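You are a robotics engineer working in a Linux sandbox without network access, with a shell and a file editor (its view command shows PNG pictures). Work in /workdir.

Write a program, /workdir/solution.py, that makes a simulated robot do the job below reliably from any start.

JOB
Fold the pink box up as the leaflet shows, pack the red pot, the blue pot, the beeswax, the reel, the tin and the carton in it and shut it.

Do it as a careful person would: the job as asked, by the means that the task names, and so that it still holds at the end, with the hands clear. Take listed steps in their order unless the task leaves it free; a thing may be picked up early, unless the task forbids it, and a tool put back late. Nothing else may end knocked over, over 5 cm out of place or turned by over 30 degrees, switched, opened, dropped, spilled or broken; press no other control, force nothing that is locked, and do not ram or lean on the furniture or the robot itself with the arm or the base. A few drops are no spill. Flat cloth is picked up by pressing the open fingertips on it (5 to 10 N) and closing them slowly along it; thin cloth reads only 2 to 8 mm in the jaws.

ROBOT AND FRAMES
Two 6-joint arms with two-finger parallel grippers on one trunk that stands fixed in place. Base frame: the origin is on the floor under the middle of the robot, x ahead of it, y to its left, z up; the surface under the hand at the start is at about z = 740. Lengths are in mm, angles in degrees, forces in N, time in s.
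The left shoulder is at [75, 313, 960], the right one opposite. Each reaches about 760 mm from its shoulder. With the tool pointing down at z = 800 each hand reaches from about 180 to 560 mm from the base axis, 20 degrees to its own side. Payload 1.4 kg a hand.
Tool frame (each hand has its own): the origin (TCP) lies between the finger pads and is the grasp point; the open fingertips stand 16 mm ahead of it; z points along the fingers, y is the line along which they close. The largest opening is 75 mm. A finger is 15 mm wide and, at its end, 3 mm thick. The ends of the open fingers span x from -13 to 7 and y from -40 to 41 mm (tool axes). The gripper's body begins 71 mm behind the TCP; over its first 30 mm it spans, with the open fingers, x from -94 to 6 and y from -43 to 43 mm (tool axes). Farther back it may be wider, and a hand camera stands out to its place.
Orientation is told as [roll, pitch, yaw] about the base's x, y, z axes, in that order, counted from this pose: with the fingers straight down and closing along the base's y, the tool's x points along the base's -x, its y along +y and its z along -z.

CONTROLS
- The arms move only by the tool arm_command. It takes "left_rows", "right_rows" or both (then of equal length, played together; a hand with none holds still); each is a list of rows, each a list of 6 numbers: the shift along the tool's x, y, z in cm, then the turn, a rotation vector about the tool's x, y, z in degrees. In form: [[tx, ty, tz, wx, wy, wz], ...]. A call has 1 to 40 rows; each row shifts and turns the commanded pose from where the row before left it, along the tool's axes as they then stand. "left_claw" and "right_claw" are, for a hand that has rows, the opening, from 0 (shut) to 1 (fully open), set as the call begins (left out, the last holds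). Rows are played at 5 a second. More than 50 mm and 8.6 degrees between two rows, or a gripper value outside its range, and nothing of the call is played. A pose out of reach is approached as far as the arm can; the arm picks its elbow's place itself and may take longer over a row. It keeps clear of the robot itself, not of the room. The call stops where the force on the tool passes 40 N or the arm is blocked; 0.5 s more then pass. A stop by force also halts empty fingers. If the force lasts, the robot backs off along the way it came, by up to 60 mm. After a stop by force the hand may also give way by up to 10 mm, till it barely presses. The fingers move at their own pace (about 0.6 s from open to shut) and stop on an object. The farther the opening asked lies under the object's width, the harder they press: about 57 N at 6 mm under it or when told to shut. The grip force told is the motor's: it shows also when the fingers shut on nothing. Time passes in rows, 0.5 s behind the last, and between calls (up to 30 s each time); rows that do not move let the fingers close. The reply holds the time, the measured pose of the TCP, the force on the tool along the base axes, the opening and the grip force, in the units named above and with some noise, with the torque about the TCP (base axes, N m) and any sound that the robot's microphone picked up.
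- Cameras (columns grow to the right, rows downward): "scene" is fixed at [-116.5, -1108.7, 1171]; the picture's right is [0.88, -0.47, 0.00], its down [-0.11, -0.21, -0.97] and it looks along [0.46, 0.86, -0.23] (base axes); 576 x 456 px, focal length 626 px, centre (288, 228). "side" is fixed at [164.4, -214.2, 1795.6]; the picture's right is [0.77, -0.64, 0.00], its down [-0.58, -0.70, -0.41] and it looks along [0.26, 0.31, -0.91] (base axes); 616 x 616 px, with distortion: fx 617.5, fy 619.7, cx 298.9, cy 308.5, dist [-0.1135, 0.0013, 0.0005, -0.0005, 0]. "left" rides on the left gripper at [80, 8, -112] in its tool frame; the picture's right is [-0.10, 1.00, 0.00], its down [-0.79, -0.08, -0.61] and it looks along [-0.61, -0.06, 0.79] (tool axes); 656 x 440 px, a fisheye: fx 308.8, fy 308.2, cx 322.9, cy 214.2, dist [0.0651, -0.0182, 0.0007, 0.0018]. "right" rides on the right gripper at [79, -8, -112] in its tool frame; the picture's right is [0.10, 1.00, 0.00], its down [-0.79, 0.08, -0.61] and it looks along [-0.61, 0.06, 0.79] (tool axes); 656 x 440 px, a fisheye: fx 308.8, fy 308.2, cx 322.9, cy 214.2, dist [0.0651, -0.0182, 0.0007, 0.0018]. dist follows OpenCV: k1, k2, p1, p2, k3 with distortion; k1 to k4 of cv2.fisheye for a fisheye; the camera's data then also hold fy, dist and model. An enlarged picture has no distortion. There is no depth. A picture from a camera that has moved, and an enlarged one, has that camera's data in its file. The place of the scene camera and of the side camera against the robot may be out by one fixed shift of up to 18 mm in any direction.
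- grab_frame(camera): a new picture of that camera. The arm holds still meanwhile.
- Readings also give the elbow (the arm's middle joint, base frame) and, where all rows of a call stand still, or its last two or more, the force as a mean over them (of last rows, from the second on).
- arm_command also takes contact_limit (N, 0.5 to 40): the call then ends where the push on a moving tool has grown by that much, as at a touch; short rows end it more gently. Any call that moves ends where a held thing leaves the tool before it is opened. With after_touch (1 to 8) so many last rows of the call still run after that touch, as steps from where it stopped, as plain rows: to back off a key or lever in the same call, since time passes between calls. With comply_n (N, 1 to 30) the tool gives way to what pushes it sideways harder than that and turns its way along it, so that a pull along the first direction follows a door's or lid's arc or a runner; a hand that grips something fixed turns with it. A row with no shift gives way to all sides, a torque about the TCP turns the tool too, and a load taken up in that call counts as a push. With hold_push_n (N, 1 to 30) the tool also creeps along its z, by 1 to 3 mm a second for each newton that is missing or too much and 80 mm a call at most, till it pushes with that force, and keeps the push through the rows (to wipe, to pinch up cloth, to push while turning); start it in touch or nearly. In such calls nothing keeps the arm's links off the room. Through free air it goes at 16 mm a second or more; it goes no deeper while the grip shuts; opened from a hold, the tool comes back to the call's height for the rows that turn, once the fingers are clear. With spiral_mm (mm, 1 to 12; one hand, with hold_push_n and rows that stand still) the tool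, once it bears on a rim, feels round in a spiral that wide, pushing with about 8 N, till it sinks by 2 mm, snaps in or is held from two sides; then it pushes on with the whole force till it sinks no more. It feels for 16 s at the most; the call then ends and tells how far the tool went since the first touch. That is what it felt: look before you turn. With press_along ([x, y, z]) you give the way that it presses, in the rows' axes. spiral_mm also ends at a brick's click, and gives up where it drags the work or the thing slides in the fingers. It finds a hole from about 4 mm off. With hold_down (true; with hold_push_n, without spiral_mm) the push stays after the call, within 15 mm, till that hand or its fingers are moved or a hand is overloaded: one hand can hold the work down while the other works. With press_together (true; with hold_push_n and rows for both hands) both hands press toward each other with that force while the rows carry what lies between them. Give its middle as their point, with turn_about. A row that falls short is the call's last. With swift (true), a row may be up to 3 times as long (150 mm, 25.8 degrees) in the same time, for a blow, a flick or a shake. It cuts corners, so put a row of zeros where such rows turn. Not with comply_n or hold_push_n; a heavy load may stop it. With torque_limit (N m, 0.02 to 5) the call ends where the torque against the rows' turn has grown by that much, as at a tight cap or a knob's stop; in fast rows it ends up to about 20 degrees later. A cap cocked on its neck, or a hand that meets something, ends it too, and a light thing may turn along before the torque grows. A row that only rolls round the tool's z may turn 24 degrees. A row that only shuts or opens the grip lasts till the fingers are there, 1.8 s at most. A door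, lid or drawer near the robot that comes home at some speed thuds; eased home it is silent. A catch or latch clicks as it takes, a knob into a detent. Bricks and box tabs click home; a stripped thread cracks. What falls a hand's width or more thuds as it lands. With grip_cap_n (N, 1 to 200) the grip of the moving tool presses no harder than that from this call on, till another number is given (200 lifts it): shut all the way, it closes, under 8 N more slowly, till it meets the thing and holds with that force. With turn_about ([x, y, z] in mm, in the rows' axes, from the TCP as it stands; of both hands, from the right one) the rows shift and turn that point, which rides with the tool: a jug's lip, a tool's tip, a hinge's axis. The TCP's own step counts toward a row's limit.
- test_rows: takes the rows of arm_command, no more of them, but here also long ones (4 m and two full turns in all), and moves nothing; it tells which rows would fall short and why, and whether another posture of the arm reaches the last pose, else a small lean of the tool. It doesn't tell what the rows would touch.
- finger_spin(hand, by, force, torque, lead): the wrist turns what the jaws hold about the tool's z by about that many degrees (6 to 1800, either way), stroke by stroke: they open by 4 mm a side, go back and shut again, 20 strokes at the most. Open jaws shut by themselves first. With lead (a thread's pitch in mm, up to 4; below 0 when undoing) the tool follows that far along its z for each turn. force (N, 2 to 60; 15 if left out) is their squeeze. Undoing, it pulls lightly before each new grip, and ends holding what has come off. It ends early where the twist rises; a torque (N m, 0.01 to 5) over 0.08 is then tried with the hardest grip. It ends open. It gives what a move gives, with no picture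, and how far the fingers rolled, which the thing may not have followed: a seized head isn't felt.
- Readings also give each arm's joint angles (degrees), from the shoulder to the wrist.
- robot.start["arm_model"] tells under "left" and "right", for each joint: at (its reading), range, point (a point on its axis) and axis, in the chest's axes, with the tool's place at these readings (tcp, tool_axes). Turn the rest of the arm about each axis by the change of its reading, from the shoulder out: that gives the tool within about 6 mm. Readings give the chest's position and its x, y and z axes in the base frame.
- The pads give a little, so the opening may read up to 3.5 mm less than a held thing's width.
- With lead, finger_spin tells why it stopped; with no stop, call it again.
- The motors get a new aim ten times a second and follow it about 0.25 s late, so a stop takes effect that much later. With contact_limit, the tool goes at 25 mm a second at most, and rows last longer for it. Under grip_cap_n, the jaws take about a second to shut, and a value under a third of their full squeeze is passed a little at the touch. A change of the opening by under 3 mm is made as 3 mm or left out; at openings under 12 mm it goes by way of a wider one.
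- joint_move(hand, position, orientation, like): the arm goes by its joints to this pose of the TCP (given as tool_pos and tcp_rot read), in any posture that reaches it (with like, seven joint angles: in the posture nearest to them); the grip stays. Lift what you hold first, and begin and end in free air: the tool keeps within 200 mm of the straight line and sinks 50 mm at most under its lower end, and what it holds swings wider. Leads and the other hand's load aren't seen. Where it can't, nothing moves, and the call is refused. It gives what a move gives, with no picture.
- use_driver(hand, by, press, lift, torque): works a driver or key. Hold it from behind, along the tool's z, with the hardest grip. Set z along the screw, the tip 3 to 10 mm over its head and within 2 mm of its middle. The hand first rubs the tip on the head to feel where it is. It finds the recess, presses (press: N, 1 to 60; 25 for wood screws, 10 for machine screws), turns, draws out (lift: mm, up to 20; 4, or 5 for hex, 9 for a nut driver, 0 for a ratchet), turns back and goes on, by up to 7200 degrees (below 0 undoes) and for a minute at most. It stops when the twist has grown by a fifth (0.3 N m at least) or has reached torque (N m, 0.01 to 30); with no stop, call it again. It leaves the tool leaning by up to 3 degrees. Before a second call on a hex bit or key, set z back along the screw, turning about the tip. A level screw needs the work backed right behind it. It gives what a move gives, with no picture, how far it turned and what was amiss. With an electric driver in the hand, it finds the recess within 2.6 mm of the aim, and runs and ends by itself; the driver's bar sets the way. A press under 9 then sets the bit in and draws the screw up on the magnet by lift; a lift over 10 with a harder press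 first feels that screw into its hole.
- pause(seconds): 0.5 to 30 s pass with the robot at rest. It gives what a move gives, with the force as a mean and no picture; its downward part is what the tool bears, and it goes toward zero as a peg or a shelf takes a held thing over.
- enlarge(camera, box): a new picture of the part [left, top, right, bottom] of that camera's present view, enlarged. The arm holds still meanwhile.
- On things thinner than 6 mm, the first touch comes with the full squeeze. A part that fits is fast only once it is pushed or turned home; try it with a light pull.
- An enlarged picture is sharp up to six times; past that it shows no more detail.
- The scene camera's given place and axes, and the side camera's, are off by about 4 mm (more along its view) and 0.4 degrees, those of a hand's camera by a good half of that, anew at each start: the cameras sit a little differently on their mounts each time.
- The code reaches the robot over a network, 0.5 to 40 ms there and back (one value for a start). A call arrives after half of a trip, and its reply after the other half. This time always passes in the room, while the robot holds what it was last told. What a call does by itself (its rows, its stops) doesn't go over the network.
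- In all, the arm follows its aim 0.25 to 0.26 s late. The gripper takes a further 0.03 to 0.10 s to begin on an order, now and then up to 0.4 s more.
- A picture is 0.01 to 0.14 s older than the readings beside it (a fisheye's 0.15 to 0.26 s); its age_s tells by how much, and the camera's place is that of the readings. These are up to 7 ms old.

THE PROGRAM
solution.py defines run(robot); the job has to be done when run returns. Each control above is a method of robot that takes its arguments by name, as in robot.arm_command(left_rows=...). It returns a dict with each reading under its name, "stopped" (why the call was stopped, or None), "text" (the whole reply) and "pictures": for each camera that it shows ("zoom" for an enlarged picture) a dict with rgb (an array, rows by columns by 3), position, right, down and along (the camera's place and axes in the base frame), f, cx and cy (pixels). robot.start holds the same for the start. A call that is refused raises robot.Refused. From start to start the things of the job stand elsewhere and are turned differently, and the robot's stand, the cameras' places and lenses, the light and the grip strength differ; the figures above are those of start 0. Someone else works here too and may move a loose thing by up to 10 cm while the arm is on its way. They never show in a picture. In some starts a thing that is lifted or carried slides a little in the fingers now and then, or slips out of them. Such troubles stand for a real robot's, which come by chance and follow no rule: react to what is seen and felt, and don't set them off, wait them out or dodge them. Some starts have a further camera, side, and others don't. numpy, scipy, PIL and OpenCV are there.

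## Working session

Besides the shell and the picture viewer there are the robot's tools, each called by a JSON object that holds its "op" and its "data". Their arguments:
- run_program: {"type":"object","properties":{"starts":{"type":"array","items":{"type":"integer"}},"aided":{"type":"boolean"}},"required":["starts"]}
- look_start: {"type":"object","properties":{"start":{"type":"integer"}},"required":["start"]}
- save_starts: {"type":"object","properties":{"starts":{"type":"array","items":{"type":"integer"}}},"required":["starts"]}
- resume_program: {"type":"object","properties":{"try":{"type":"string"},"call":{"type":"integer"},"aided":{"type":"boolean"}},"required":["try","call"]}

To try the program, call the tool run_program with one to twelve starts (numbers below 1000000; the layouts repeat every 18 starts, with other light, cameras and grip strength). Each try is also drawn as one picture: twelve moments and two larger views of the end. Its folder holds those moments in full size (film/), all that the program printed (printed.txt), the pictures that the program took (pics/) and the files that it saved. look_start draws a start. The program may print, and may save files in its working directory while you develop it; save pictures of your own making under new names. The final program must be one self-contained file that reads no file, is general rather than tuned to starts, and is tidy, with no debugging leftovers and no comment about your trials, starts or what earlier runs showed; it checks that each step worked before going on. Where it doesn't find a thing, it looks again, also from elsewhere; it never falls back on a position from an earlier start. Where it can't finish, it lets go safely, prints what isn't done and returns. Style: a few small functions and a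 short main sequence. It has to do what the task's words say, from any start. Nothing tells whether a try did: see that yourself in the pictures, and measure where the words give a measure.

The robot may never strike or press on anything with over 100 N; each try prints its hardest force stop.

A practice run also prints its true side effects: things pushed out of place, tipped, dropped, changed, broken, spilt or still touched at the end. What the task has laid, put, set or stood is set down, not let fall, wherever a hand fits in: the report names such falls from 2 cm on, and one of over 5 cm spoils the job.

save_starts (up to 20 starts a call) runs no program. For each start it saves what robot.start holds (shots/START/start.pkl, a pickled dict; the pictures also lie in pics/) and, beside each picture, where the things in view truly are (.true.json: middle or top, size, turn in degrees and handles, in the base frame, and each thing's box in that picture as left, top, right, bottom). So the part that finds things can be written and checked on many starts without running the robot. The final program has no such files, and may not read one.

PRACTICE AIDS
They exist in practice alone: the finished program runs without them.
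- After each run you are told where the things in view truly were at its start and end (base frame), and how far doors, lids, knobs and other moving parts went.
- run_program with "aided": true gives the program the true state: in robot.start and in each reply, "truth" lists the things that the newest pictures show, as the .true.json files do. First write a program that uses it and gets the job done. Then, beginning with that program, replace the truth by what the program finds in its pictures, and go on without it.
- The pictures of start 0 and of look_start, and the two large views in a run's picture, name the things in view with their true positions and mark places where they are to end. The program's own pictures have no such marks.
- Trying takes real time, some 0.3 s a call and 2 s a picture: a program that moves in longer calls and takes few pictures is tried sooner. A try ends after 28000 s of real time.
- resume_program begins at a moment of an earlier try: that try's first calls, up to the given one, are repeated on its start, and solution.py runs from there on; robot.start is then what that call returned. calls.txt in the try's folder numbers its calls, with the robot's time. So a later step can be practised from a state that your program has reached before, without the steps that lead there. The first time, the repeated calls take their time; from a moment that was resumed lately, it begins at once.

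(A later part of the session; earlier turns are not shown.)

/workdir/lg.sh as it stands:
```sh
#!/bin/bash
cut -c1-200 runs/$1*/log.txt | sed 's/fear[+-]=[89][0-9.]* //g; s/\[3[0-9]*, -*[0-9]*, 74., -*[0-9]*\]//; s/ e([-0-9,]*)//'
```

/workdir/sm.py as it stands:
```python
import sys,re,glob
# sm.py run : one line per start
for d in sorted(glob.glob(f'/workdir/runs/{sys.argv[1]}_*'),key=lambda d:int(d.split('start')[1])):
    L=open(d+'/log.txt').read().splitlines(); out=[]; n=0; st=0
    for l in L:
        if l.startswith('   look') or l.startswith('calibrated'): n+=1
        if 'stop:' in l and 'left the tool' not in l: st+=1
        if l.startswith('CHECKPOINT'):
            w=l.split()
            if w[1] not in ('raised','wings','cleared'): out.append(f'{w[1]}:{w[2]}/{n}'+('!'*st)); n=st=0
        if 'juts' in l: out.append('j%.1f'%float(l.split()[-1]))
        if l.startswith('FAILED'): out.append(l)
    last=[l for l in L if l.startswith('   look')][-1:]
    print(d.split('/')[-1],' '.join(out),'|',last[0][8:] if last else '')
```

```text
truly, at the start (base frame, mm): pink box middle [412.0, -73.0, 741.0], turned 14.0 degrees; red pot middle [551.0, 137.0, 751.0], turned 111.0 degrees; pink box inside top [412.0, -72.0, 743.0], turned 14.0 degrees; blue pot middle [646.0, 150.0, 751.0], turned 173.0 degrees; beeswax middle [608.0, -199.0, 749.0], turned 101.0 degrees; reel middle [554.0, 213.0, 750.0], turned -159.0 degrees; tin middle [645.0, -263.0, 749.0], turned -57.0 degrees; carton middle [617.0, -20.0, 750.0], turned -153.0 degrees; pink box left front ear middle [339.0, -201.0, 741.0], turned to -0.0 degrees (shut 90.0, open 0.0); pink box front wall middle [437.0, -176.0, 741.0], turned to -0.0 degrees (shut 90.0, open 0.0); pink box wall top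 middle [443.0, -203.0, 741.0], turned to -0.0 degrees (shut 90.0, open 0.0); pink box left side middle [314.0, -97.0, 741.0], turned to -0.0 degrees (shut 90.0, open 0.0); pink box inner wall middle [450.0, -229.0, 741.0], turned to 0.0 degrees (shut 90.0, open 0.0); pink box right front ear middle [535.0, -154.0, 741.0], turned to -0.0 degrees (shut 90.0, open 0.0); pink box left back ear middle [290.0, 5.0, 741.0], turned to 0.0 degrees (shut 90.0, open 0.0); pink box right side middle [510.0, -50.0, 741.0], turned to -0.0 degrees (shut 90.0, open 0.0)
truly, at the end (base frame, mm): pink box middle [409.0, -35.0, 741.0], turned 4.0 degrees; red pot middle [438.0, 15.0, 754.0], turned 117.0 degrees; pink box inside top [409.0, -33.0, 743.0], turned 4.0 degrees; blue pot middle [380.0, 14.0, 754.0], turned -165.0 degrees; beeswax middle [379.0, -29.0, 752.0], turned -175.0 degrees; reel middle [436.0, -30.0, 753.0], turned -78.0 degrees; tin middle [448.0, -72.0, 752.0], turned 29.0 degrees; carton middle [388.0, -68.0, 753.0], turned -176.0 degrees; pink box lid middle [408.0, -28.0, 786.0], turned to 94.9 degrees (shut 90.0, open 0.0); pink box left lid wing middle [338.0, -35.0, 768.0], turned to 93.5 degrees (shut 90.0, open 0.0); pink box left side middle [332.0, -40.0, 766.0], turned to 89.6 degrees (shut 90.0, open 0.0); pink box wall top middle [414.0, -113.0, 790.0], turned to 87.7 degrees (shut 90.0, open 0.0); pink box left back ear middle [354.0, 40.0, 766.0], turned to 89.6 degrees (shut 90.0, open 0.0); pink box left front ear middle [367.0, -116.0, 766.0], turned to 89.6 degrees (shut 90.0, open 0.0); pink box inner wall middle [414.0, -110.0, 766.0], turned to 91.6 degrees (shut 90.0, open 0.0); pink box back wall middle [403.0, 47.0, 766.0], turned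 to 87.6 degrees (shut 90.0, open 0.0)
truly, parts that move: pink box left front ear turns from 90 (shut) to 0 (open) degrees: -0 at the start, -52.5 to 172.1 on the way, 89.6 at the end; pink box front wall turns from 90 (shut) to 0 (open) degrees: -0 at the start, -0.3 to 90.6 on the way, 89.4 at the end; pink box wall top turns from 90 (shut) to 0 (open) degrees: -0 at the start, -0.6 to 97.2 on the way, 87.7 at the end; pink box left side turns from 90 (shut) to 0 (open) degrees: -0 at the start, -0 to 154.2 on the way, 89.6 at the end; pink box inner wall turns from 90 (shut) to 0 (open) degrees: 0 at the start, 0 to 111.5 on the way, 91.6 at the end; pink box right front ear turns from 90 (shut) to 0 (open) degrees: -0 at the start, -34.8 to 172.1 on the way, 89.6 at the end; pink box left back ear turns from 90 (shut) to 0 (open) degrees: 0 at the start, -52.4 to 172.1 on the way, 89.6 at the end; pink box right side turns from 90 (shut) to 0 (open) degrees: -0 at the start, -0 to 148.5 on the way, 89.9 at the end

start 170: the program ran to its end; ended at 1532 s after 823 calls; force stops 1, the hardest at 40 N; side effects: none; picture: runs/140_start170/film.png
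truly, at the start (base frame, mm): pink box middle [324.0, 176.0, 741.0], turned 8.0 degrees; red pot middle [560.0, 324.0, 751.0], turned 172.0 degrees; pink box inside top [324.0, 177.0, 743.0], turned 8.0 degrees; blue pot middle [518.0, -55.0, 751.0], turned -170.0 degrees; beeswax middle [541.0, -194.0, 749.0], turned 87.0 degrees; reel middle [422.0, -47.0, 750.0], turned 11.0 degrees; tin middle [593.0, 135.0, 749.0], turned 139.0 degrees; carton middle [611.0, -126.0, 750.0], turned 103.0 degrees; pink box inner wall middle [346.0, 17.0, 741.0], turned to 0.0 degrees (shut 90.0, open 0.0); pink box back wall middle [309.0, 280.0, 741.0], turned to -0.0 degrees (shut 90.0, open 0.0); pink box wall top middle [342.0, 44.0, 741.0], turned to -0.0 degrees (shut 90.0, open 0.0); pink box right side middle [424.0, 189.0, 741.0], turned to -0.0 degrees (shut 90.0, open 0.0); pink box right back ear middle [409.0, 293.0, 741.0], turned to 0.0 degrees (shut 90.0, open 0.0); pink box left side middle [224.0, 162.0, 741.0], turned to -0.0 degrees (shut 90.0, open 0.0); pink box left back ear middle [210.0, 266.0, 741.0], turned to 0.0 degrees (shut 90.0, open 0.0); pink box left front ear middle [239.0, 55.0, 741.0], turned to -0.0 degrees (shut 90.0, open 0.0)
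truly, at the end (base frame, mm): pink box middle [394.0, -37.0, 741.0], turned 0.0 degrees; red pot middle [425.0, 12.0, 754.0], turned -178.0 degrees; pink box inside top [394.0, -35.0, 743.0], turned 0.0 degrees; blue pot middle [367.0, 14.0, 754.0], turned -108.0 degrees; beeswax middle [364.0, -30.0, 752.0], turned 66.0 degrees; reel middle [419.0, -31.0, 753.0], turned 104.0 degrees; tin middle [432.0, -71.0, 752.0], turned 116.0 degrees; carton middle [372.0, -69.0, 753.0], turned -179.0 degrees; pink box lid middle [394.0, -30.0, 786.0], turned to 94.8 degrees (shut 90.0, open 0.0); pink box left lid wing middle [323.0, -33.0, 768.0], turned to 93.5 degrees (shut 90.0, open 0.0); pink box left side middle [318.0, -37.0, 766.0], turned to 89.7 degrees (shut 90.0, open 0.0); pink box wall top middle [395.0, -116.0, 790.0], turned to 86.7 degrees (shut 90.0, open 0.0); pink box left back ear middle [344.0, 41.0, 766.0], turned to 89.9 degrees (shut 90.0, open 0.0); pink box left front ear middle [347.0, -116.0, 766.0], turned to 89.6 degrees (shut 90.0, open 0.0); pink box inner wall middle [395.0, -112.0, 766.0], turned to 92.4 degrees (shut 90.0, open 0.0); pink box back wall middle [394.0, 46.0, 766.0], turned to 87.6 degrees (shut 90.0, open 0.0)
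truly, parts that move: pink box inner wall turns from 90 (shut) to 0 (open) degrees: 0 at the start, 0 to 110.4 on the way, 92.4 at the end; pink box back wall turns from 90 (shut) to 0 (open) degrees: -0 at the start, -0.3 to 90.5 on the way, 87.6 at the end; pink box wall top turns from 90 (shut) to 0 (open) degrees: -0 at the start, -0.8 to 97.5 on the way, 86.7 at the end; pink box right side turns from 90 (shut) to 0 (open) degrees: -0 at the start, -0 to 148.8 on the way, 89.5 at the end; pink box right back ear turns from 90 (shut) to 0 (open) degrees: 0 at the start, -31.1 to 172.1 on the way, 90.3 at the end; pink box left side turns from 90 (shut) to 0 (open) degrees: -0 at the start, -0 to 160.4 on the way, 89.7 at the end; pink box left back ear turns from 90 (shut) to 0 (open) degrees: 0 at the start, -74.6 to 172.1 on the way, 89.9 at the end; pink box left front ear turns from 90 (shut) to 0 (open) degrees: -0 at the start, -74.6 to 172.1 on the way, 89.6 at the end

start 171: the program ran to its end; ended at 1311 s after 693 calls; force stops 0; side effects: none; picture: runs/140_start171/film.png
truly, at the start (base frame, mm): pink box middle [319.0, -103.0, 741.0], turned -27.0 degrees; red pot middle [523.0, 231.0, 751.0], turned -126.0 degrees; pink box inside top [319.0, -102.0, 743.0], turned -27.0 degrees; blue pot middle [585.0, 121.0, 751.0], turned 155.0 degrees; beeswax middle [546.0, -232.0, 749.0], turned -90.0 degrees; reel middle [559.0, -3.0, 750.0], turned 125.0 degrees; tin middle [618.0, -243.0, 749.0], turned -37.0 degrees; carton middle [573.0, -173.0, 750.0], turned 151.0 degrees; teal peg bar middle [336.0, -578.0, 753.0], turned -87.0 degrees; purple t-shirt middle [347.0, 619.0, 765.0], its own corners (two of the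 hem, then the upper outer ends) [[280.0, 617.0, 742.0], [346.0, 594.0, 767.0], [324.0, 699.0, 741.0], [326.0, 541.0, 741.0]], the middle of its top edge [417.0, 691.0, 741.0], 20% lying open; pink peg bar middle [386.0, -582.0, 753.0], turned 88.0 degrees; pink peg bar middle [436.0, -578.0, 753.0], turned -89.0 degrees; pink box inner wall middle [247.0, -246.0, 741.0], turned to 0.0 degrees (shut 90.0, open 0.0); yellow peg bar middle [486.0, -582.0, 753.0], turned -87.0 degrees; pink box wall top middle [259.0, -222.0, 741.0], turned to -0.0 degrees (shut 90.0, open 0.0); pink box right front ear middle [360.0, -245.0, 741.0], turned to -0.0 degrees (shut 90.0, open 0.0)
truly, at the end (base frame, mm): pink box middle [402.0, -39.0, 741.0], turned -1.0 degrees; red pot middle [434.0, 8.0, 754.0], turned -135.0 degrees; pink box inside top [402.0, -37.0, 743.0], turned -1.0 degrees; blue pot middle [372.0, 13.0, 754.0], turned 148.0 degrees; beeswax middle [372.0, -28.0, 752.0], turned -9.0 degrees; reel middle [428.0, -36.0, 753.0], turned -172.0 degrees; tin middle [439.0, -76.0, 752.0], turned 45.0 degrees; carton middle [379.0, -67.0, 753.0], turned 179.0 degrees; pink box lid middle [402.0, -32.0, 786.0], turned to 94.9 degrees (shut 90.0, open 0.0); pink box left lid wing middle [331.0, -34.0, 768.0], turned to 93.0 degrees (shut 90.0, open 0.0); pink box left side middle [325.0, -38.0, 766.0], turned to 89.7 degrees (shut 90.0, open 0.0); pink box wall top middle [401.0, -118.0, 790.0], turned to 86.6 degrees (shut 90.0, open 0.0); pink box left back ear middle [353.0, 40.0, 766.0], turned to 89.9 degrees (shut 90.0, open 0.0); pink box left front ear middle [354.0, -117.0, 766.0], turned to 89.6 degrees (shut 90.0, open 0.0); pink box inner wall middle [401.0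, -114.0, 766.0], turned to 92.5 degrees (shut 90.0, open 0.0); pink box lid flap middle [401.0, -109.0, 763.0], turned to 84.8 degrees (shut 90.0, open 0.0)
truly, parts that move: pink box inner wall turns from 90 (shut) to 0 (open) degrees: 0 at the start, 0 to 109.9 on the way, 92.5 at the end; pink box wall top turns from 90 (shut) to 0 (open) degrees: -0 at the start, -0.5 to 97.3 on the way, 86.6 at the end; pink box right front ear turns from 90 (shut) to 0 (open) degrees: -0 at the start, -37.8 to 172.1 on the way, 89.6 at the end; pink box left lid wing turns from 90 (shut) to 0 (open) degrees: 0 at the start, 0 to 172 on the way, 93 at the end; pink box front wall turns from 90 (shut) to 0 (open) degrees: -0 at the start, -0.3 to 90.6 on the way, 89.4 at the end; pink box left back ear turns from 90 (shut) to 0 (open) degrees: 0 at the start, -73.3 to 172.1 on the way, 89.9 at the end; pink box lid turns from 90 (shut) to 0 (open) degrees: 0 at the start, -0.7 to 94.9 on the way, 94.9 at the end; pink box right side turns from 90 (shut) to 0 (open) degrees: -0 at the start, -0 to 149.1 on the way, 90.6 at the end
```

```bash
cd /workdir && python3 sm.py 140; for f in runs/140_*/log.txt; do echo $f; grep -E "stop:|FAILED|failed|eased (left|right)|down False|drawn" $f | cut -c1-200; done; ./lg.sh 140_start162 | grep -A12 "CHECKPOINT edges" | head -20;  ./lg.sh 140_start162 | grep "blue pot" | tail -3
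```

```text
140_start159 found:47/1 laid:82/1 sides:170/7 fears:217/4 bears:263/4 tray:321/4 gathered:405/6 open:430/4 flap:559/10 edges:575/2 packed:681/7 j-0.0 done:739/1 | 93 t=1426 wrong=0.095 (399,-30,0) (407,-29,741,0,0) lid=94.9/95
140_start161 found:47/1 laid:134/1 sides:222/7 fears:269/4 bears:315/4 tray:374/4 gathered:395/1 open:420/4 flap:549/10 edges:565/2 packed:655/6 j-0.1 done:714/1 | 86 t=1331 wrong=0.100 (387,-28,1) (396,-31,741,0,0) lid=91.0/95
140_start162 found:47/1 laid:107/1 sides:213/8 fears:260/4 bears:306/4 tray:364/4 gathered:439/5 open:464/4 flap:579/9 edges:595/2 packed:685/6 j-0.1 done:738/1 | 92 t=1415 wrong=0.103 (396,-35,0) (398,-37,741,0,0) lid=93.3/95
140_start163 found:47/1 laid:92/1 sides:208/9 fears:255/4 bears:301/4 tray:359/4 gathered:427/5 open:452/4 flap:568/9 edges:584/2 packed:674/6 j0.2 done:733/1 | 91 t=1396 wrong=0.097 (381,-41,-4) (378,-38,741,-4,0) lid=92.1/95
140_start164 found:47/1 laid:81/1 sides:174/7 fears:221/4 bears:267/4 tray:325/4 gathered:404/6 open:429/4 flap:548/9! edges:564/2 packed:689/9 j-0.3 done:747/1 | 98 t=1436 wrong=0.094 (399,-23,0) (397,-27,741,0,0) lid=91.9/95
140_start165 found:47/1 laid:125/2!! sides:213/7 fears:260/4 bears:306/4 tray:364/4 gathered:463/7 open:488/4 flap:605/9 edges:621/2 packed:711/6 j-0.1 done:767/1 | 103 t=1470 wrong=0.093 (395,-41,-2) (392,-47,741,-2,0) lid=93.1/95
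140_start166 found:47/1 laid:85/1 sides:174/7 fears:221/4 bears:267/4 tray:323/4 gathered:368/3 open:393/4 flap:512/9!! edges:528/2 packed:618/6 j-0.1 done:676/1 | 84 t=1293 wrong=0.104 (393,-35,-1) (385,-34,741,0,0) lid=93.1/95
140_start167 found:47/1 laid:117/1 sides:191/6 fears:238/4 bears:284/4 tray:339/4 gathered:403/4 open:428/4 flap:545/9 edges:561/2 packed:651/6 j0.0 done:707/1 | 89 t=1355 wrong=0.105 (383,-36,0) (391,-42,741,0,0) lid=93.1/95
140_start168 found:47/1 laid:82/1 sides:187/8 fears:234/4 bears:280/4 tray:338/4 gathered:368/2 open:394/4 flap:511/9 edges:527/2 packed:645/8 j0.0 done:702/1 | 88 t=1318 wrong=0.102 (393,-38,1) (395,-43,741,1,0) lid=91.6/95
140_start169 found:47/1 laid:92/1 sides:195/8 fears:234/3 bears:280/4 tray:338/4 gathered:415/6 open:440/4 flap:552/9 edges:567/2 packed:657/6 j-0.2 done:716/1 | 91 t=1389 wrong=0.112 (396,-35,3) (409,-35,741,4,0) lid=93.5/95
140_start170 found:47/1 laid:170/2 sides:278/8 fears:325/4 bears:371/4 tray:432/4! gathered:463/2 open:488/4 flap:605/9! edges:621/2 packed:763/10 j0.1 done:823/1 | 106 t=1532 wrong=0.110 (401,-37,0) (394,-37,741,0,0) lid=94.3/95
140_start171 found:47/1 laid:118/1 sides:195/6 fears:242/4 bears:288/4 tray:343/4 gathered:374/2 open:399/4 flap:527/10 edges:543/2 packed:633/6 j-0.1 done:693/1 | 85 t=1311 wrong=0.096 (391,-42,-1) (402,-39,741,-1,0) lid=94.0/95
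runs/140_start159/log.txt
   stop: stopped in row 2 (right hand): the held thing left the tool; the comma []
   stop: stopped in row 7 (left hand): the held thing left the tool; the comman []
runs/140_start161/log.txt
   stop: stopped in row 3 (right hand): the held thing left the tool; the comma []
   stop: stopped in row 7 (left hand): the held thing left the tool; the comman []
down False l (12,-153,24) d(6,-9,19) e(-20,-14,3) F(-1,1,-6) o0.0 g45 | [386, -31, 741, 0] 
   stop: stopped in row 7 (left hand): the held thing left the tool; the comman []
runs/140_start162/log.txt
   stop: stopped in row 6 (right hand): the held thing left the tool; the comma []
   stop: stopped in row 2 (right hand): the held thing left the tool; the comma []
   stop: stopped in row 5 (left hand): the held thing left the tool; the comman []
runs/140_start163/log.txt
   stop: stopped in row 6 (right hand): the held thing left the tool; the comma []
   stop: stopped in row 6 (left hand): the held thing left the tool; the comman []
runs/140_start164/log.txt
   stop: stopped in row 6 (right hand): the held thing left the tool; the comma []
   stop: stopped in row 7 (right hand): the held thing left the tool; the comma []
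   stop: stopped in row 4 (right hand): the held thing left the tool; the comma []
drawn r (315,-47,60) d(-0,-2,-5) e(-4,5,-2) F(-5,-1,3) o0.0 g40 | [383, -39, 741, 1] 
drawn r (285,-60,61) d(1,-2,-4) e(-3,6,-0) F(-3,-2,2) o0.0 g40 | [383, -39, 741, 1] 
   stop: stopped in row 6 (left hand): the arm was blocked; the commanded pose  []
   stop: stopped in row 6 (left hand): the held thing left the tool; the comman []
runs/140_start165/log.txt
   stop: stopped in row 3 (right hand): the force on the tool passed its limit  []
   stop: stopped in row 3 (left hand): the arm was blocked (hand on something o []
   stop: stopped in row 6 (right hand): the held thing left the tool; the comma []
down False r (259,40,7) d(-0,-1,1) e(0,2,-3) F(3,1,-1) o0.0 g32 | [382, -45, 741, -2] 
   stop: stopped in row 6 (left hand): the held thing left the tool; the comman []
runs/140_start166/log.txt
   stop: stopped in row 4 (right hand): the held thing left the tool; the comma []
   stop: stopped in row 6 (left hand): the arm was blocked; the commanded pose  []
   stop: stopped in row 6 (left hand): the arm was blocked (hand on something o []
   stop: stopped in row 7 (left hand): the held thing left the tool; the comman []
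runs/140_start167/log.txt
down False l (232,156,6) d(-1,-0,1) e(-2,0,2) F(1,-0,-0) o0.0 g45 | [382, -43, 741, -2] 
   stop: stopped in row 6 (left hand): the held thing left the tool; the comman []
runs/140_start168/log.txt
   stop: stopped in row 8 (right hand): the held thing left the tool; the comma []
   stop: stopped in row 2 (right hand): the held thing left the tool; the comma []
   stop: stopped in row 6 (left hand): the held thing left the tool; the comman []
down False r (168,-276,5) d(1,-1,1) e(-2,-1,2) F(1,-0,-1) o0.0 g44 | [393, -40, 741, 2] 
runs/140_start169/log.txt
   stop: stopped in row 6 (right hand): the held thing left the tool; the comma []
   stop: stopped in row 2 (right hand): the held thing left the tool; the comma []
runs/140_start170/log.txt
down False r (165,-395,5) d(1,1,-0) e(-1,-1,-2) F(2,0,-1) o0.0 g42 | [324, 176, 741, 8] 
   stop: stopped in row 6 (right hand): the held thing left the tool; the comma []
   stop: stopped in row 6 (right hand): the held thing left the tool; the comma []
   stop: stopped in row 3 (right hand): the force on the tool passed its limit  []
   stop: stopped in row 6 (left hand): the arm was blocked; the commanded pose  []
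   stop: stopped in row 7 (left hand): the held thing left the tool; the comman []
runs/140_start171/log.txt
   stop: stopped in row 6 (right hand): the held thing left the tool; the comma []
   stop: stopped in row 7 (left hand): the held thing left the tool; the comman []
CHECKPOINT edges 595 t=1162
   red pot 0.89 [ 380.91 -173.46] 0 was [ 383.41 -172.46] (array([ 382. , -171.2,  751. ]), 135.0, 0)
took red pot right -158 25 r (-4,-139,4) d(2,-0,-1) F(2,0,-1) o36.5 g22 |  
down True r (34,52,9) d(2,-2,1) F(3,3,-2) o36.5 g22 |  
   look 80 t=1189 wrong=0.023 (391,-34,-1) (393,-34,741,-1,0) back=34.3/32 lid=3.9/5
   red pot 0.91 [426.51  14.31] 0 was [425.01  15.81] (array([423.9,  14.8, 754. ]), -157.0, 0)
   blue pot 0.87 [ 309.63 -198.46] 0 was [ 312.13 -195.96] (array([ 311. , -194.3,  751. ]), -50.0, 0)
took blue pot right -128 25 r (-77,-164,4) d(1,-0,-1) F(1,1,-1) o36.5 g21 |  
down True r (-27,53,9) d(3,-2,1) F(1,2,-1) o36.5 g21 |  
   look 82 t=1214 wrong=0.027 (391,-34,-1) (393,-34,741,-1,0) back=34.1/32 lid=3.9/5
   blue pot 0.86 [366.09  17.79] 0 was [364.59  16.29] (array([363.9,  19.8, 754. ]), -13.0, 0)
   beeswax 0.88 [ 587.  -194.5] 0 was [ 585. -195.] (array([ 588. , -193.2,  749. ]), 19.0, 0)
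took beeswax right -169 25 r (205,-158,6) d(4,0,1) F(2,0,-1) o37.8 g22 |  
   blue pot 0.87 [ 309.63 -198.46] 0 was [ 312.13 -195.96] (array([ 311. , -194.3,  751. ]), -50.0, 0)
took blue pot right -128 25 r (-77,-164,4) d(1,-0,-1) F(1,1,-1) o36.5 g21 |  
   blue pot 0.86 [366.09  17.79] 0 was [364.59  16.29] (array([363.9,  19.8, 754. ]), -13.0, 0)
```

```bash
cd /workdir && cat lastopen.py; python3 lastopen.py 140 -3; cat dev/g_lid.py
```

```text
import sys,glob,re
from PIL import Image, ImageDraw
runs=sorted(glob.glob(f'runs/{sys.argv[1]}_*'),key=lambda r:int(r.split('start')[1]))
k=int(sys.argv[2]); w=410
ims=[]
for r in runs:
    fs=sorted([f for f in glob.glob(r+'/pics/*.png') if re.search('left|right',f)],key=lambda f:int(f.split('/')[-1].split('_')[0]))
    i=Image.open(fs[k]).convert('RGB'); i=i.resize((w,int(i.height*w/i.width))); ImageDraw.Draw(i).text((4,4),r[5:]+' '+fs[k].split('/')[-1],fill=(255,255,0)); ims.append(i)
c=4;h=ims[0].height
W=Image.new('RGB',(w*c,h*((len(ims)+c-1)//c)))
for j,i in enumerate(ims): W.paste(i,(w*(j%c),h*(j//c)))
W.save('pics/m1.png')


# The back wall and the lid

def grip_front(bot):
    """Hold the box by its front wall."""
    h = bot.front
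    at = lambda z, f=0: finger(bot, np.array([0, -78.5, z]), V, UP, near(bot), 0, -f * UP)
    reach(bot, h, at(100), 28)
    move(bot, h, [at(60), at(27)], step=15)
    move(bot, h, at(27), 0, hold=3)
    move(bot, h, at(27, 6))
    bot.held = h, at(27, 6)[1]
    report(bot, 'gripped', bot.box, [h])


def free_front(bot):
    h = bot.front
    at = lambda z: finger(bot, np.array([0, -78.5, z]), V, UP, near(bot))
    bot.held = None
    move(bot, h, at(27), 28, hold=2)
    move(bot, h, [at(62), finger(bot, np.array([0, -140, 70]), V, turned(UP, -V, 20), near(bot))], step=20)


def steer(bot, goals, more, tries=3):
    """Go to waypoints against loads that are only roughly known; `more` gathers the push that makes up the lag."""
    for _ in range(tries):
        bot.go(step=8, **{h: (T, push + more[h]) for h, (T, push) in goals.items()})
        late = [bot.arms[h] for h, (T, _) in goals.items() if gap(bot.arms[h].now, T)[0] > 1.8]
        for arm in late:
            push = more[arm.name] + 0.7 * np.linalg.solve(arm.give(arm.aim), arm.aim - arm.q)
            more[arm.name] = push * min(1, 30 / gap(arm.command(arm.aim, 0, push), arm.chain(arm.aim)[0])[0])
        if not late:
            break
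    report(bot, f'  steer {_}', bot.box, list(goals))


def on_lid(back, lid, s, off=0.0):
    """The point s along the lid and off its outside, at these angles of the back wall and the lid."""
    return apply(panel_poses({'back': back, 'lid': lid})['lid'], [0, 129.5 + s, -off])


def behind_lid(bot, tip, slope, f=0.0):
    """A waypoint for the shut fingers that push the lid up from below, the lid standing at slope."""
    side = turned(V, near(bot), np.clip(95 - slope, 0, 20))
    return finger(bot, tip, side, turned(UP, side, np.clip(150 - slope, 0, 62)), near(bot), 0, f * turned(UP, -V, slope))


def lid_path(bot, slope=0):
    """Waypoints that push the lid up from the slope it has."""
    steps = ((24, 14, 140), (36, 21, 130), (48, 27, 125), (60, 32, 115), (70, 36, 100), (82, 34, 75))
    return [behind_lid(bot, on_lid(b, l, s), b + l, b / 40) for b, l, s in steps if b + l > slope]


def push_lid(bot):
    """Push the lid up from behind, and the back wall with it. To get under a low lid, the tray is tipped forward."""
    h, back, lid, grip = bot.back, bot.angles['back'], bot.angles['lid'], bot.arms[bot.front].goal
    low, longer = on_lid(back, lid, 153)[2] < 60, 30 * (bot.angles['flap'] < 30)
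    tipped = [about(apply(bot.box, -83 * V), a * bot.box[:3, 0]) @ grip for a in (0, 8, 16, 24)]
    if low:
        move(bot, bot.front, tipped, hold=1)
        report(bot, 'tipped', bot.box)
        back, lid = 20, 0
    reach(bot, h, behind_lid(bot, np.array([0, 335 + longer, 110]), 0), 0)
    move(bot, h, [behind_lid(bot, on_lid(back, lid, s, 18), back + lid) for s in (195 + longer, 125)], step=12)
    if low:
        report(bot, 'under', bot.box)
        move(bot, bot.front, tipped[::-1] + [(grip, bot.held[1])])
        report(bot, 'set down', bot.box)
    move(bot, h, lid_path(bot, back + lid), step=12, hold=1)
    report(bot, 'upright', bot.box)


def raise_back(bot):
    """While one hand holds the front wall, the other folds the back wall up, till it keeps the lid off the table."""
    for _ in range(4):
        park(bot, bot.back)
        look(bot, bot.front, 0, ['back lid'], near(bot), 230)
        look(bot, bot.front, -20, [])
        if bot.angles['back'] > 25:
            bot.hands = [bot.front]
            return
        grip_front(bot)
        push_lid(bot)
        down = [T for T, _ in lid_path(bot)[-2:0:-1]]
        move(bot, bot.back, down + [behind_lid(bot, np.array([0, 320, 110]), 40)], step=15)
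        park(bot, bot.back)
        free_front(bot)
    raise Failed('the back wall does not stand')


def lay_on_lid(bot):
    """Press the lid down and hold it, so that the table backs it; the tray tips up meanwhile."""
    back, lid = bot.angles['back'], bot.angles['lid']
    arc = [on_lid(back, lid, 12, -70)] + [on_lid(back * t, lid * t, 12, -off) for t, off in ((1, 12), (1, 3), (0.7, 3), (0.45, 3))]
    hold(bot, bot.front, 142, arc=arc)
    bot.angles.update(back=0.0, lid=0.0)


def set_upright(bot):
    """Lift the lid by its flap till the box stands on its tray again."""
    def at(back, lift=0):
        T = panel_poses({'back': back, 'lid': back / 12, 'flap': bot.angles['flap']})['flap']
        return finger(bot, apply(T, [0, 300 + lift, CARD / 2]), T[:3, 2], turned(T[:3, 1], near(bot), 14), near(bot))[0]

    h = bot.back
    reach(bot, h, at(0, 50), 26)
    move(bot, h, at(0), step=15)
    move(bot, h, at(0), 0, hold=3)
    report(bot, 'flap held', bot.box, [h])
    let_go(bot, bot.front)
    report(bot, 'let go', bot.box, [h])
    move(bot, h, [at(back) for back in range(4, 37, 4)], step=15, hold=1)
    report(bot, 'lifted', bot.box, [h])
    move(bot, h, at(36), 26, hold=2)
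    move(bot, h, at(36, 55), step=20)
    report(bot, 'freed', bot.box, [h])
    bot.angles.update(back=36.0, lid=3.0)


def fold_lid_edges(bot):
    """Fold the lid's wings and its flap."""
    h = bot.back
    check = lambda: look(bot, h, 265, ['wing+', 'wing-'])
    lay_on_lid(bot)
    check()
    for s in -near(bot)[0] * np.array([1, -1]):
        c = Crease(named('wing', s), h, (72.2 * s, 235), s * U, 40, V, 44, (0, 12) if s == near(bot)[0] else (5, 0))
        crease(bot, c, check, 88, 163, 12, 18)
    c = Crease('flap', h, (14 * near(bot)[0], 283), V, 39.6, near(bot), 38)
    crease(bot, c, lambda: look(bot, h, 300, ['flap'], near(bot)), 48, 112, 0)
    checkpoint(bot, 'flap')
    set_upright(bot)
    raise_back(bot)


def astride(bot, slope, back, press=2.5, stop=0.0, off=0.0):
    """A waypoint with one finger on the lid and the other behind the back wall."""
    heel = apply(panel_poses({'back': back})['back'], [0, 81.5 + 39, 0])
    toe = min((on_lid(back, slope - back, s) for s in range(55, 90)), key=lambda p: abs(np.linalg.norm(p - heel) - 76))
    line = unit(toe - heel)
    up = np.cross(line, U)
    return finger(bot, heel + off * up, line, up, near(bot), -37.5, press * turned(UP, -V, slope) - stop * V)


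def ahead(bot, v, z, force=(0, 0, 0), lean=42):
    """A waypoint for the shut fingers that lean in from the front."""
    return finger(bot, np.array([0, v, z]), V, turned(UP, -V, lean), near(bot), 0, force)


def lag(bot, h, way):
    """How far the hand stands behind this waypoint, along the box."""
    return (apply(bot.arms[h].now, TIP * UP) - apply(way[0], TIP * UP)) @ bot.box[:3, 1]


def clamp(bot, steps):
    """Clamp the box between the two hands; gives the back hand's shift against the model."""
    front = lambda f: ahead(bot, -85.2, 30, f * V)
    move(bot, bot.front, [ahead(bot, -140, 35), front(0.7)], 0, step=15)
    for slope, back, f, off in steps:
        way = astride(bot, slope, back, 2.4, f, off)
        bot.go(step=8, hold=1, **{bot.back: way, bot.front: front(f + 0.7)}, **claw(bot.back, 75))
        report(bot, 'clamp', bot.box)
    bot.box = bot.box @ pose(lag(bot, bot.front, front(0)) * V)
    return pose(lag(bot, bot.back, astride(bot, slope, back)) * bot.box[:3, 1])


def tuck_flap(bot, shift, deeper):
    """Lead the flap down behind the front wall while the other hand lowers the lid; False if the lid sticks."""
    h, guide, box, more = bot.back, bot.front, bot.box, dict.fromkeys(HANDS, NO_PUSH)

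    def backing(slope, press=2.6, stop=0.0):
        T, push = astride(bot, slope, 90, press, stop)
        return shift @ box @ inv(bot.box) @ T, push

    steer(bot, {h: backing(154), guide: ahead(bot, -91, 30)}, more)
    move(bot, guide, [ahead(bot, -135, 35), ahead(bot, -125, 97, lean=-3)], step=15)
    easy = bot.arms[h].force[2]
    for slope, v, z, lean, f in ((154, -106, 97, -3, 0), (155, -94, 94, -3, 1), (155, -85, 91, 0, 2), (155, -77, 87, 10, 3), (156, -70, 81, 22, 3.5),
                                 (159, -69, 74, 32, 3.5), (163, -69, 66, 40, 3), (167, -71, 58, 42, 3), (170, -73, 55, 42, 2.5), (173, -82, 60, 42, 0)):
        tip = ahead(bot, v + deeper * (v > -75), z + 1.5 * deeper, f * V, lean)
        steer(bot, {h: backing(slope, 2.6 + 0.3 * f * (slope < 158), 0.9 * f), guide: tip}, more)
        bot.box = box @ pose(lag(bot, h, backing(slope)) * V)
        stuck = bot.arms[h].now[2, 3] > backing(slope)[0][2, 3] + 7 or bot.arms[h].force[2] > easy + 6
        if stuck:
            move(bot, h, backing(152), step=8)
            break
    move(bot, guide, [ahead(bot, -130, 85), ahead(bot, -150, 115)], step=15)
    report(bot, 'left', bot.box)
    return not stuck


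def flap_juts(bot):
    """How far the flap shows beyond the line of the front wall's foot, which is taken from the wall's bare end."""
    h = bot.front
    reach(bot, h, finger(bot, np.array([0, -112, 110]), V, turned(UP, near(bot), 8), near(bot)), 75, hold=2)
    pic = bot.picture(h)
    keep(bot, 'flap', h, pic)
    X, rgb = overhead(pic, pose(TABLE * UP) @ inv(bot.box) @ bot.arms[h].eye(), (0, -85), 95, 0.5)
    u, card = X[:, 0, 0] * near(bot)[0], cv2.morphologyEx(np.uint8(pink(rgb)), cv2.MORPH_OPEN, np.ones((3, 3)))[:, 90:]
    edge, end = card.argmax(1) * 0.5, u[card[:, :130].any(1)].max()
    middle = np.abs(u - end + 80) < 35
    line = np.polyval(np.polyfit(u[middle], edge[middle], 1), u)
    print('   juts', keep.n, np.median((edge - line)[np.abs(u - end + 9) < 5]))
    return np.median((edge - line)[np.abs(u - end + 9) < 5])


def shut_lid(bot):
    """Bring the lid over, tuck its flap in, press it home and see that it stays."""
    h = bot.back
    grip_front(bot)
    push_lid(bot)
    free_front(bot)
    steps = ((135, 70, 0, 10), (135, 70, 0, 0), (142, 82, 1.5, 0), (148, 90, 3, 0), (154, 90, 3, 0))
    for deeper in (0, 2, 4, -1, 3):
        if tuck_flap(bot, clamp(bot, steps), deeper) and flap_juts(bot) < 3.5:
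            break
        move(bot, h, astride(bot, 154, 86), step=8)
        steps = steps[-1:]
    else:
        raise Failed('the flap does not go in')
    for press, stop in ((7, 1), (11, 2)):
        move(bot, h, astride(bot, 181, 89, press, stop), hold=1)
        report(bot, f'push {press}', bot.box, [h])
    move(bot, h, [pose(bot.box[:3, :3] @ d) @ bot.arms[h].now for d in (3 * V + 4 * UP, 40 * V + 50 * UP, 150 * V + 90 * UP)], step=15)
    report(bot, 'off', bot.box, [h])
    park(bot, h)
    bot.angles.update(back=88, lid=93, flap=87)
    look(bot, bot.front, 0, ['lid'], near(bot), 230)
    if bot.angles['lid'] < 72:
        raise Failed('the lid does not stay shut')
```

View /workdir/pics/m1.png

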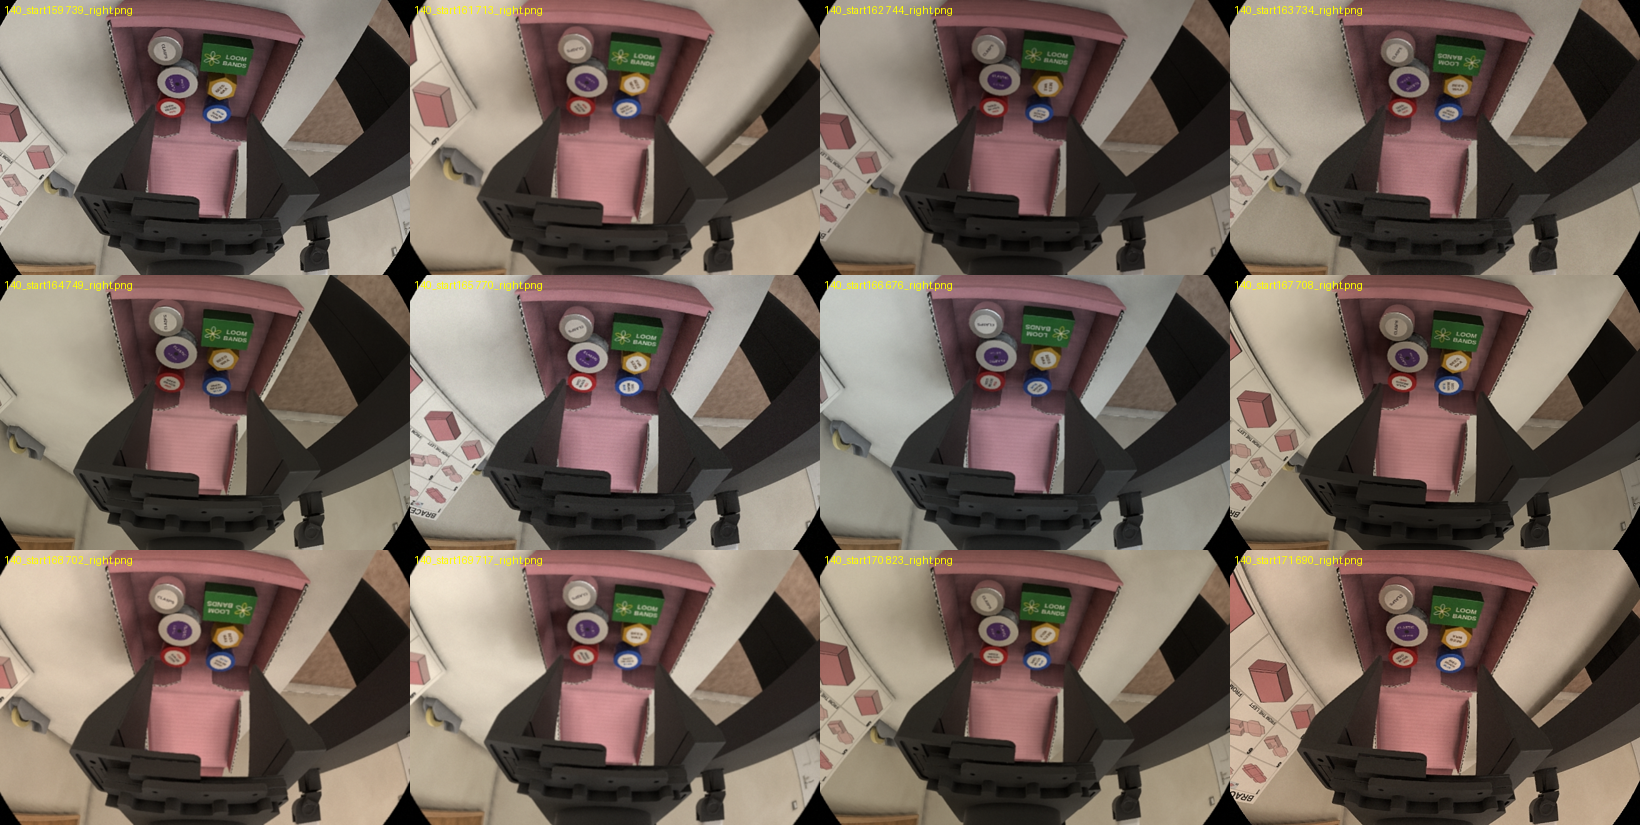

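```bash
cd /workdir && ./lg.sh 140_start165 | grep -B12 -A14 "force on the tool" | cut -c1-180; echo ------; ./lg.sh 140_start166 | grep -B5 -A5 "blocked" | cut -c1-180; echo -----; ./lg.sh 140_start170 | grep -B4 -A4 "force on the tool" | cut -c1-180
```

```text
   tin 0.93 [607.5 300. ] 0 was None (array([608. , 296.7, 749. ]), 70.0, 0)
   tin 1.03 [610.  297.5] 0 was None (array([608. , 296.7, 749. ]), 70.0, 0)
   tin 0.55 [ 182.5 -150. ] 0 was None (array([608. , 296.7, 749. ]), 70.0, 0)
   tin 0.90 [610.  297.5] 0 was None (array([608. , 296.7, 749. ]), 70.0, 0)
   tin 0.81 [605. 300.] 0 was None (array([608. , 296.7, 749. ]), 70.0, 0)
   tin 0.44 [617.5 107.5] 0 was None (array([608. , 296.7, 749. ]), 70.0, 0)
   tin 0.98 [610. 300.] 0 was None (array([608. , 296.7, 749. ]), 70.0, 0)
   tin 0.91 [607.5 295. ] 0 was None (array([608. , 296.7, 749. ]), 70.0, 0)
CHECKPOINT found 47 t=53
CHECKPOINT cleared 47 t=53
drag (24,-5,0) (-10,-14,0) l (-77,272,2) d(-25,5,-1) F(7,0,-13) o0.0 g42 r (-8,27,4) d(8,8,1) e(18,-17,1) F(-3,-5,-7) o0.0 g39 | [401, 26, 741, 29] 
drag (57,-12,0) (-21,-25,0) l (-41,262,3) d(-14,4,-0) F(9,-2,-12) o0.0 g43 r (-21,10,4) d(4,4,1) e(10,-9,4) F(-2,-4,-5) o0.0 g39 |  
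   stop: stopped in row 3 (right hand): the force on the tool passed its limit  []
drag (75,-16,0) (-26,-29,0) l (-23,255,3) d(0,0,0) F(-3,2,-1) o0.0 g43 r (-24,6,5) d(0,0,0) e(0,0,0) F(0,1,-1) o0.0 g0 |  
drag (96,-28,0) (-36,-43,0) l (82,202,5) d(56,-25,2) F(5,-3,-3) o0.0 g43 r (-49,-23,4) d(-9,-7,1) e(-13,15,2) F(-4,-7,-8) o0.0 g0 |  
drag (23,4,0) (-25,-34,0) l (90,198,4) d(39,-7,1) F(-1,-1,-6) o0.0 g43 r (-49,-24,3) d(-3,2,0) e(4,4,2) F(-3,-6,-10) o0.0 g0 |  
drag (-27,14,0) (-22,-37,0) l (78,199,3) d(27,-6,0) F(-6,2,-11) o0.0 g43 r (-52,-27,3) d(-5,-1,0) e(-0,9,3) F(-2,-5,-8) o0.0 g0 |  
   stop: stopped in row 3 (left hand): the arm was blocked (hand on something o []
drag (-62,21,0) (-15,-35,0) l (62,203,4) d(0,0,0) F(-0,1,-3) o0.0 g44 r (-54,-30,4) d(0,0,0) e(0,0,0) F(0,-0,-3) o0.0 g0 |  
drag (-76,24,0) (-5,-30,0) l (46,208,2) d(-6,3,-1) F(-6,2,-14) o0.0 g43 r (-54,-32,3) d(-7,-6,-0) e(-13,15,-3) F(1,-2,-10) o0.0 g0 |  
drag (-68,20,0) (4,-23,0) l (47,207,2) d(-4,2,-1) F(-5,1,-15) o0.0 g43 r (-54,-32,3) d(-7,-6,-0) e(-13,15,-3) F(3,-1,-10) o0.0 g0 |  
drag (-63,17,0) (13,-15,0) l (47,207,2) d(-5,2,-1) F(-5,2,-14) o0.0 g43 r (-53,-32,3) d(-6,-6,-0) e(-14,17,-3) F(5,0,-10) o0.0 g0 |  
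drag (-57,14,0) (21,-8,0) l (48,207,3) d(-4,2,-0) F(-4,1,-15) o0.0 g43 r (-53,-32,3) d(-6,-6,-0) e(-13,16,-4) F(5,1,-10) o0.0 g1 |  
calibrated 10 1.9 [383.72 -36.22] 8.7 (381.0, -39.0, 742.0, 9.0, 0)
drag (25,2,0) (-9,8,0) l (-55,225,2) d(-17,-0,-1) F(7,-0,-12) o0.0 g44 r (-39,-22,3) d(-0,-1,0) e(0,2,1) F(-3,-1,-9) o0.0 g0 |  
drag (47,2,0) (-8,9,0) l (-46,226,2) d(-23,0,-1) F(10,1,-12) o0.0 g43 r (-39,-22,3) d(1,-2,0) e(0,0,-3) F(-2,2,-7) o0.0 g0 |  
drag (78,2,0) (-10,12,0) l (6,224,3) d(13,-1,-0) F(7,-1,-7) o0.0 g44 r (-38,-18,3) d(3,1,0) e(1,-6,-3) F(-1,2,-8) o0.0 g0 |  
------
landed l (91,234,2) d(-3,-1,1) F(2,-1,-11) o56.6 g0 | [380, -29, 771, -1] 
closed l (92,232,2) d(5,-3,1) F(-4,0,-8) o44.6 g0 | [380, -28, 771, -1] 
pry l (91,232,1) d(3,-3,-1) F(-1,0,-21) o41.9 g15 | [380, -28, 771, -1] 
rolled 15 l (85,233,6) d(0,-2,-3) F(-1,1,-20) o41.3 g10 | [380, -28, 771, -1] wing+=20.3
rolled 29 l (85,233,10) d(3,-2,-3) F(-2,0,-14) o36.5 g14 | [380, -28, 771, -1] wing+=33.6
   stop: stopped in row 6 (left hand): the arm was blocked; the commanded pose  []
rolled 44 l (75,234,6) d(-1,0,-1) F(1,-1,0) o0.0 g6 | [379, -27, 771, -2] wing+=14.0
   look 61 t=835 wrong=0.017 (389,-33,-2) (379,-27,771,-2,21) wing+=14.3/14 wing-=-0.4/0
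landed l (90,235,2) d(-1,-0,2) F(-1,1,-11) o58.7 g0 | [379, -27, 771, -2] 
closed l (91,233,2) d(6,-2,1) F(-4,1,-8) o47.7 g0 | [379, -27, 771, -2] 
pry l (88,233,1) d(3,-2,-1) F(-2,0,-20) o43.0 g15 | [379, -27, 771, -2] 
rolled 15 l (85,233,7) d(3,-2,-2) F(-2,-0,-18) o38.9 g9 | [379, -27, 771, -2] wing+=35.0
rolled 29 l (83,233,10) d(5,-1,-2) F(-5,-0,-10) o35.8 g9 | [379, -27, 771, -2] wing+=49.0
   stop: stopped in row 6 (left hand): the arm was blocked (hand on something o []
rolled 44 l (80,234,14) d(-6,0,-6) F(0,-1,1) o0.0 g41 | [379, -27, 772, -2] wing+=29.2
   anchor left 4.1 2.2 True
   look 62 t=864 wrong=0.016 (388,-34,-3) (379,-28,771,-2,21) wing+=26.9/26 wing-=0.1/0
at l (69,237,6) d(-2,2,-4) F(-4,-0,2) o75.0 g0 | [379, -28, 771, -2] 
  track (-1,0,0) l (66,237,13) d(-2,2,-3) F(-5,1,2) o75.0 g0 | [379, -28, 771, -2] wing+=36.6
-----
rolled 19 r (-2,-153,12) d(-2,-6,-0) F(2,1,-20) o49.7 g7 |  inner=13.2 top=13.4
rolled 29 r (-2,-153,14) d(-2,-10,-1) F(-4,0,-19) o42.5 g14 |  inner=32.7 top=3.9
   look 63 t=733 wrong=0.017 (387,-37,-1) (380,-38,741,-1,0) front=-0.6/-0 roll=11.9/12
edge r (2,-159,31) d(2,-11,1) F(-2,9,-7) o74.5 g0 |  inner=11.9 top=-0.2
   stop: stopped in row 3 (right hand): the force on the tool passed its limit  []
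front r (-1,-149,31) d(0,0,0) F(0,1,-0) o74.5 g0 |  
front r (-1,-123,59) d(-1,-6,-4) F(-2,5,2) o74.9 g1 |  front=16.9 inner=20.9 top=6.6
front r (1,-97,62) d(1,-10,-1) F(-1,5,-0) o74.9 g2 |  front=38.9 inner=13.4 top=3.0
front r (2,-64,76) d(2,1,10) F(0,3,-2) o74.5 g1 |  front=80.3 top=1.4
```

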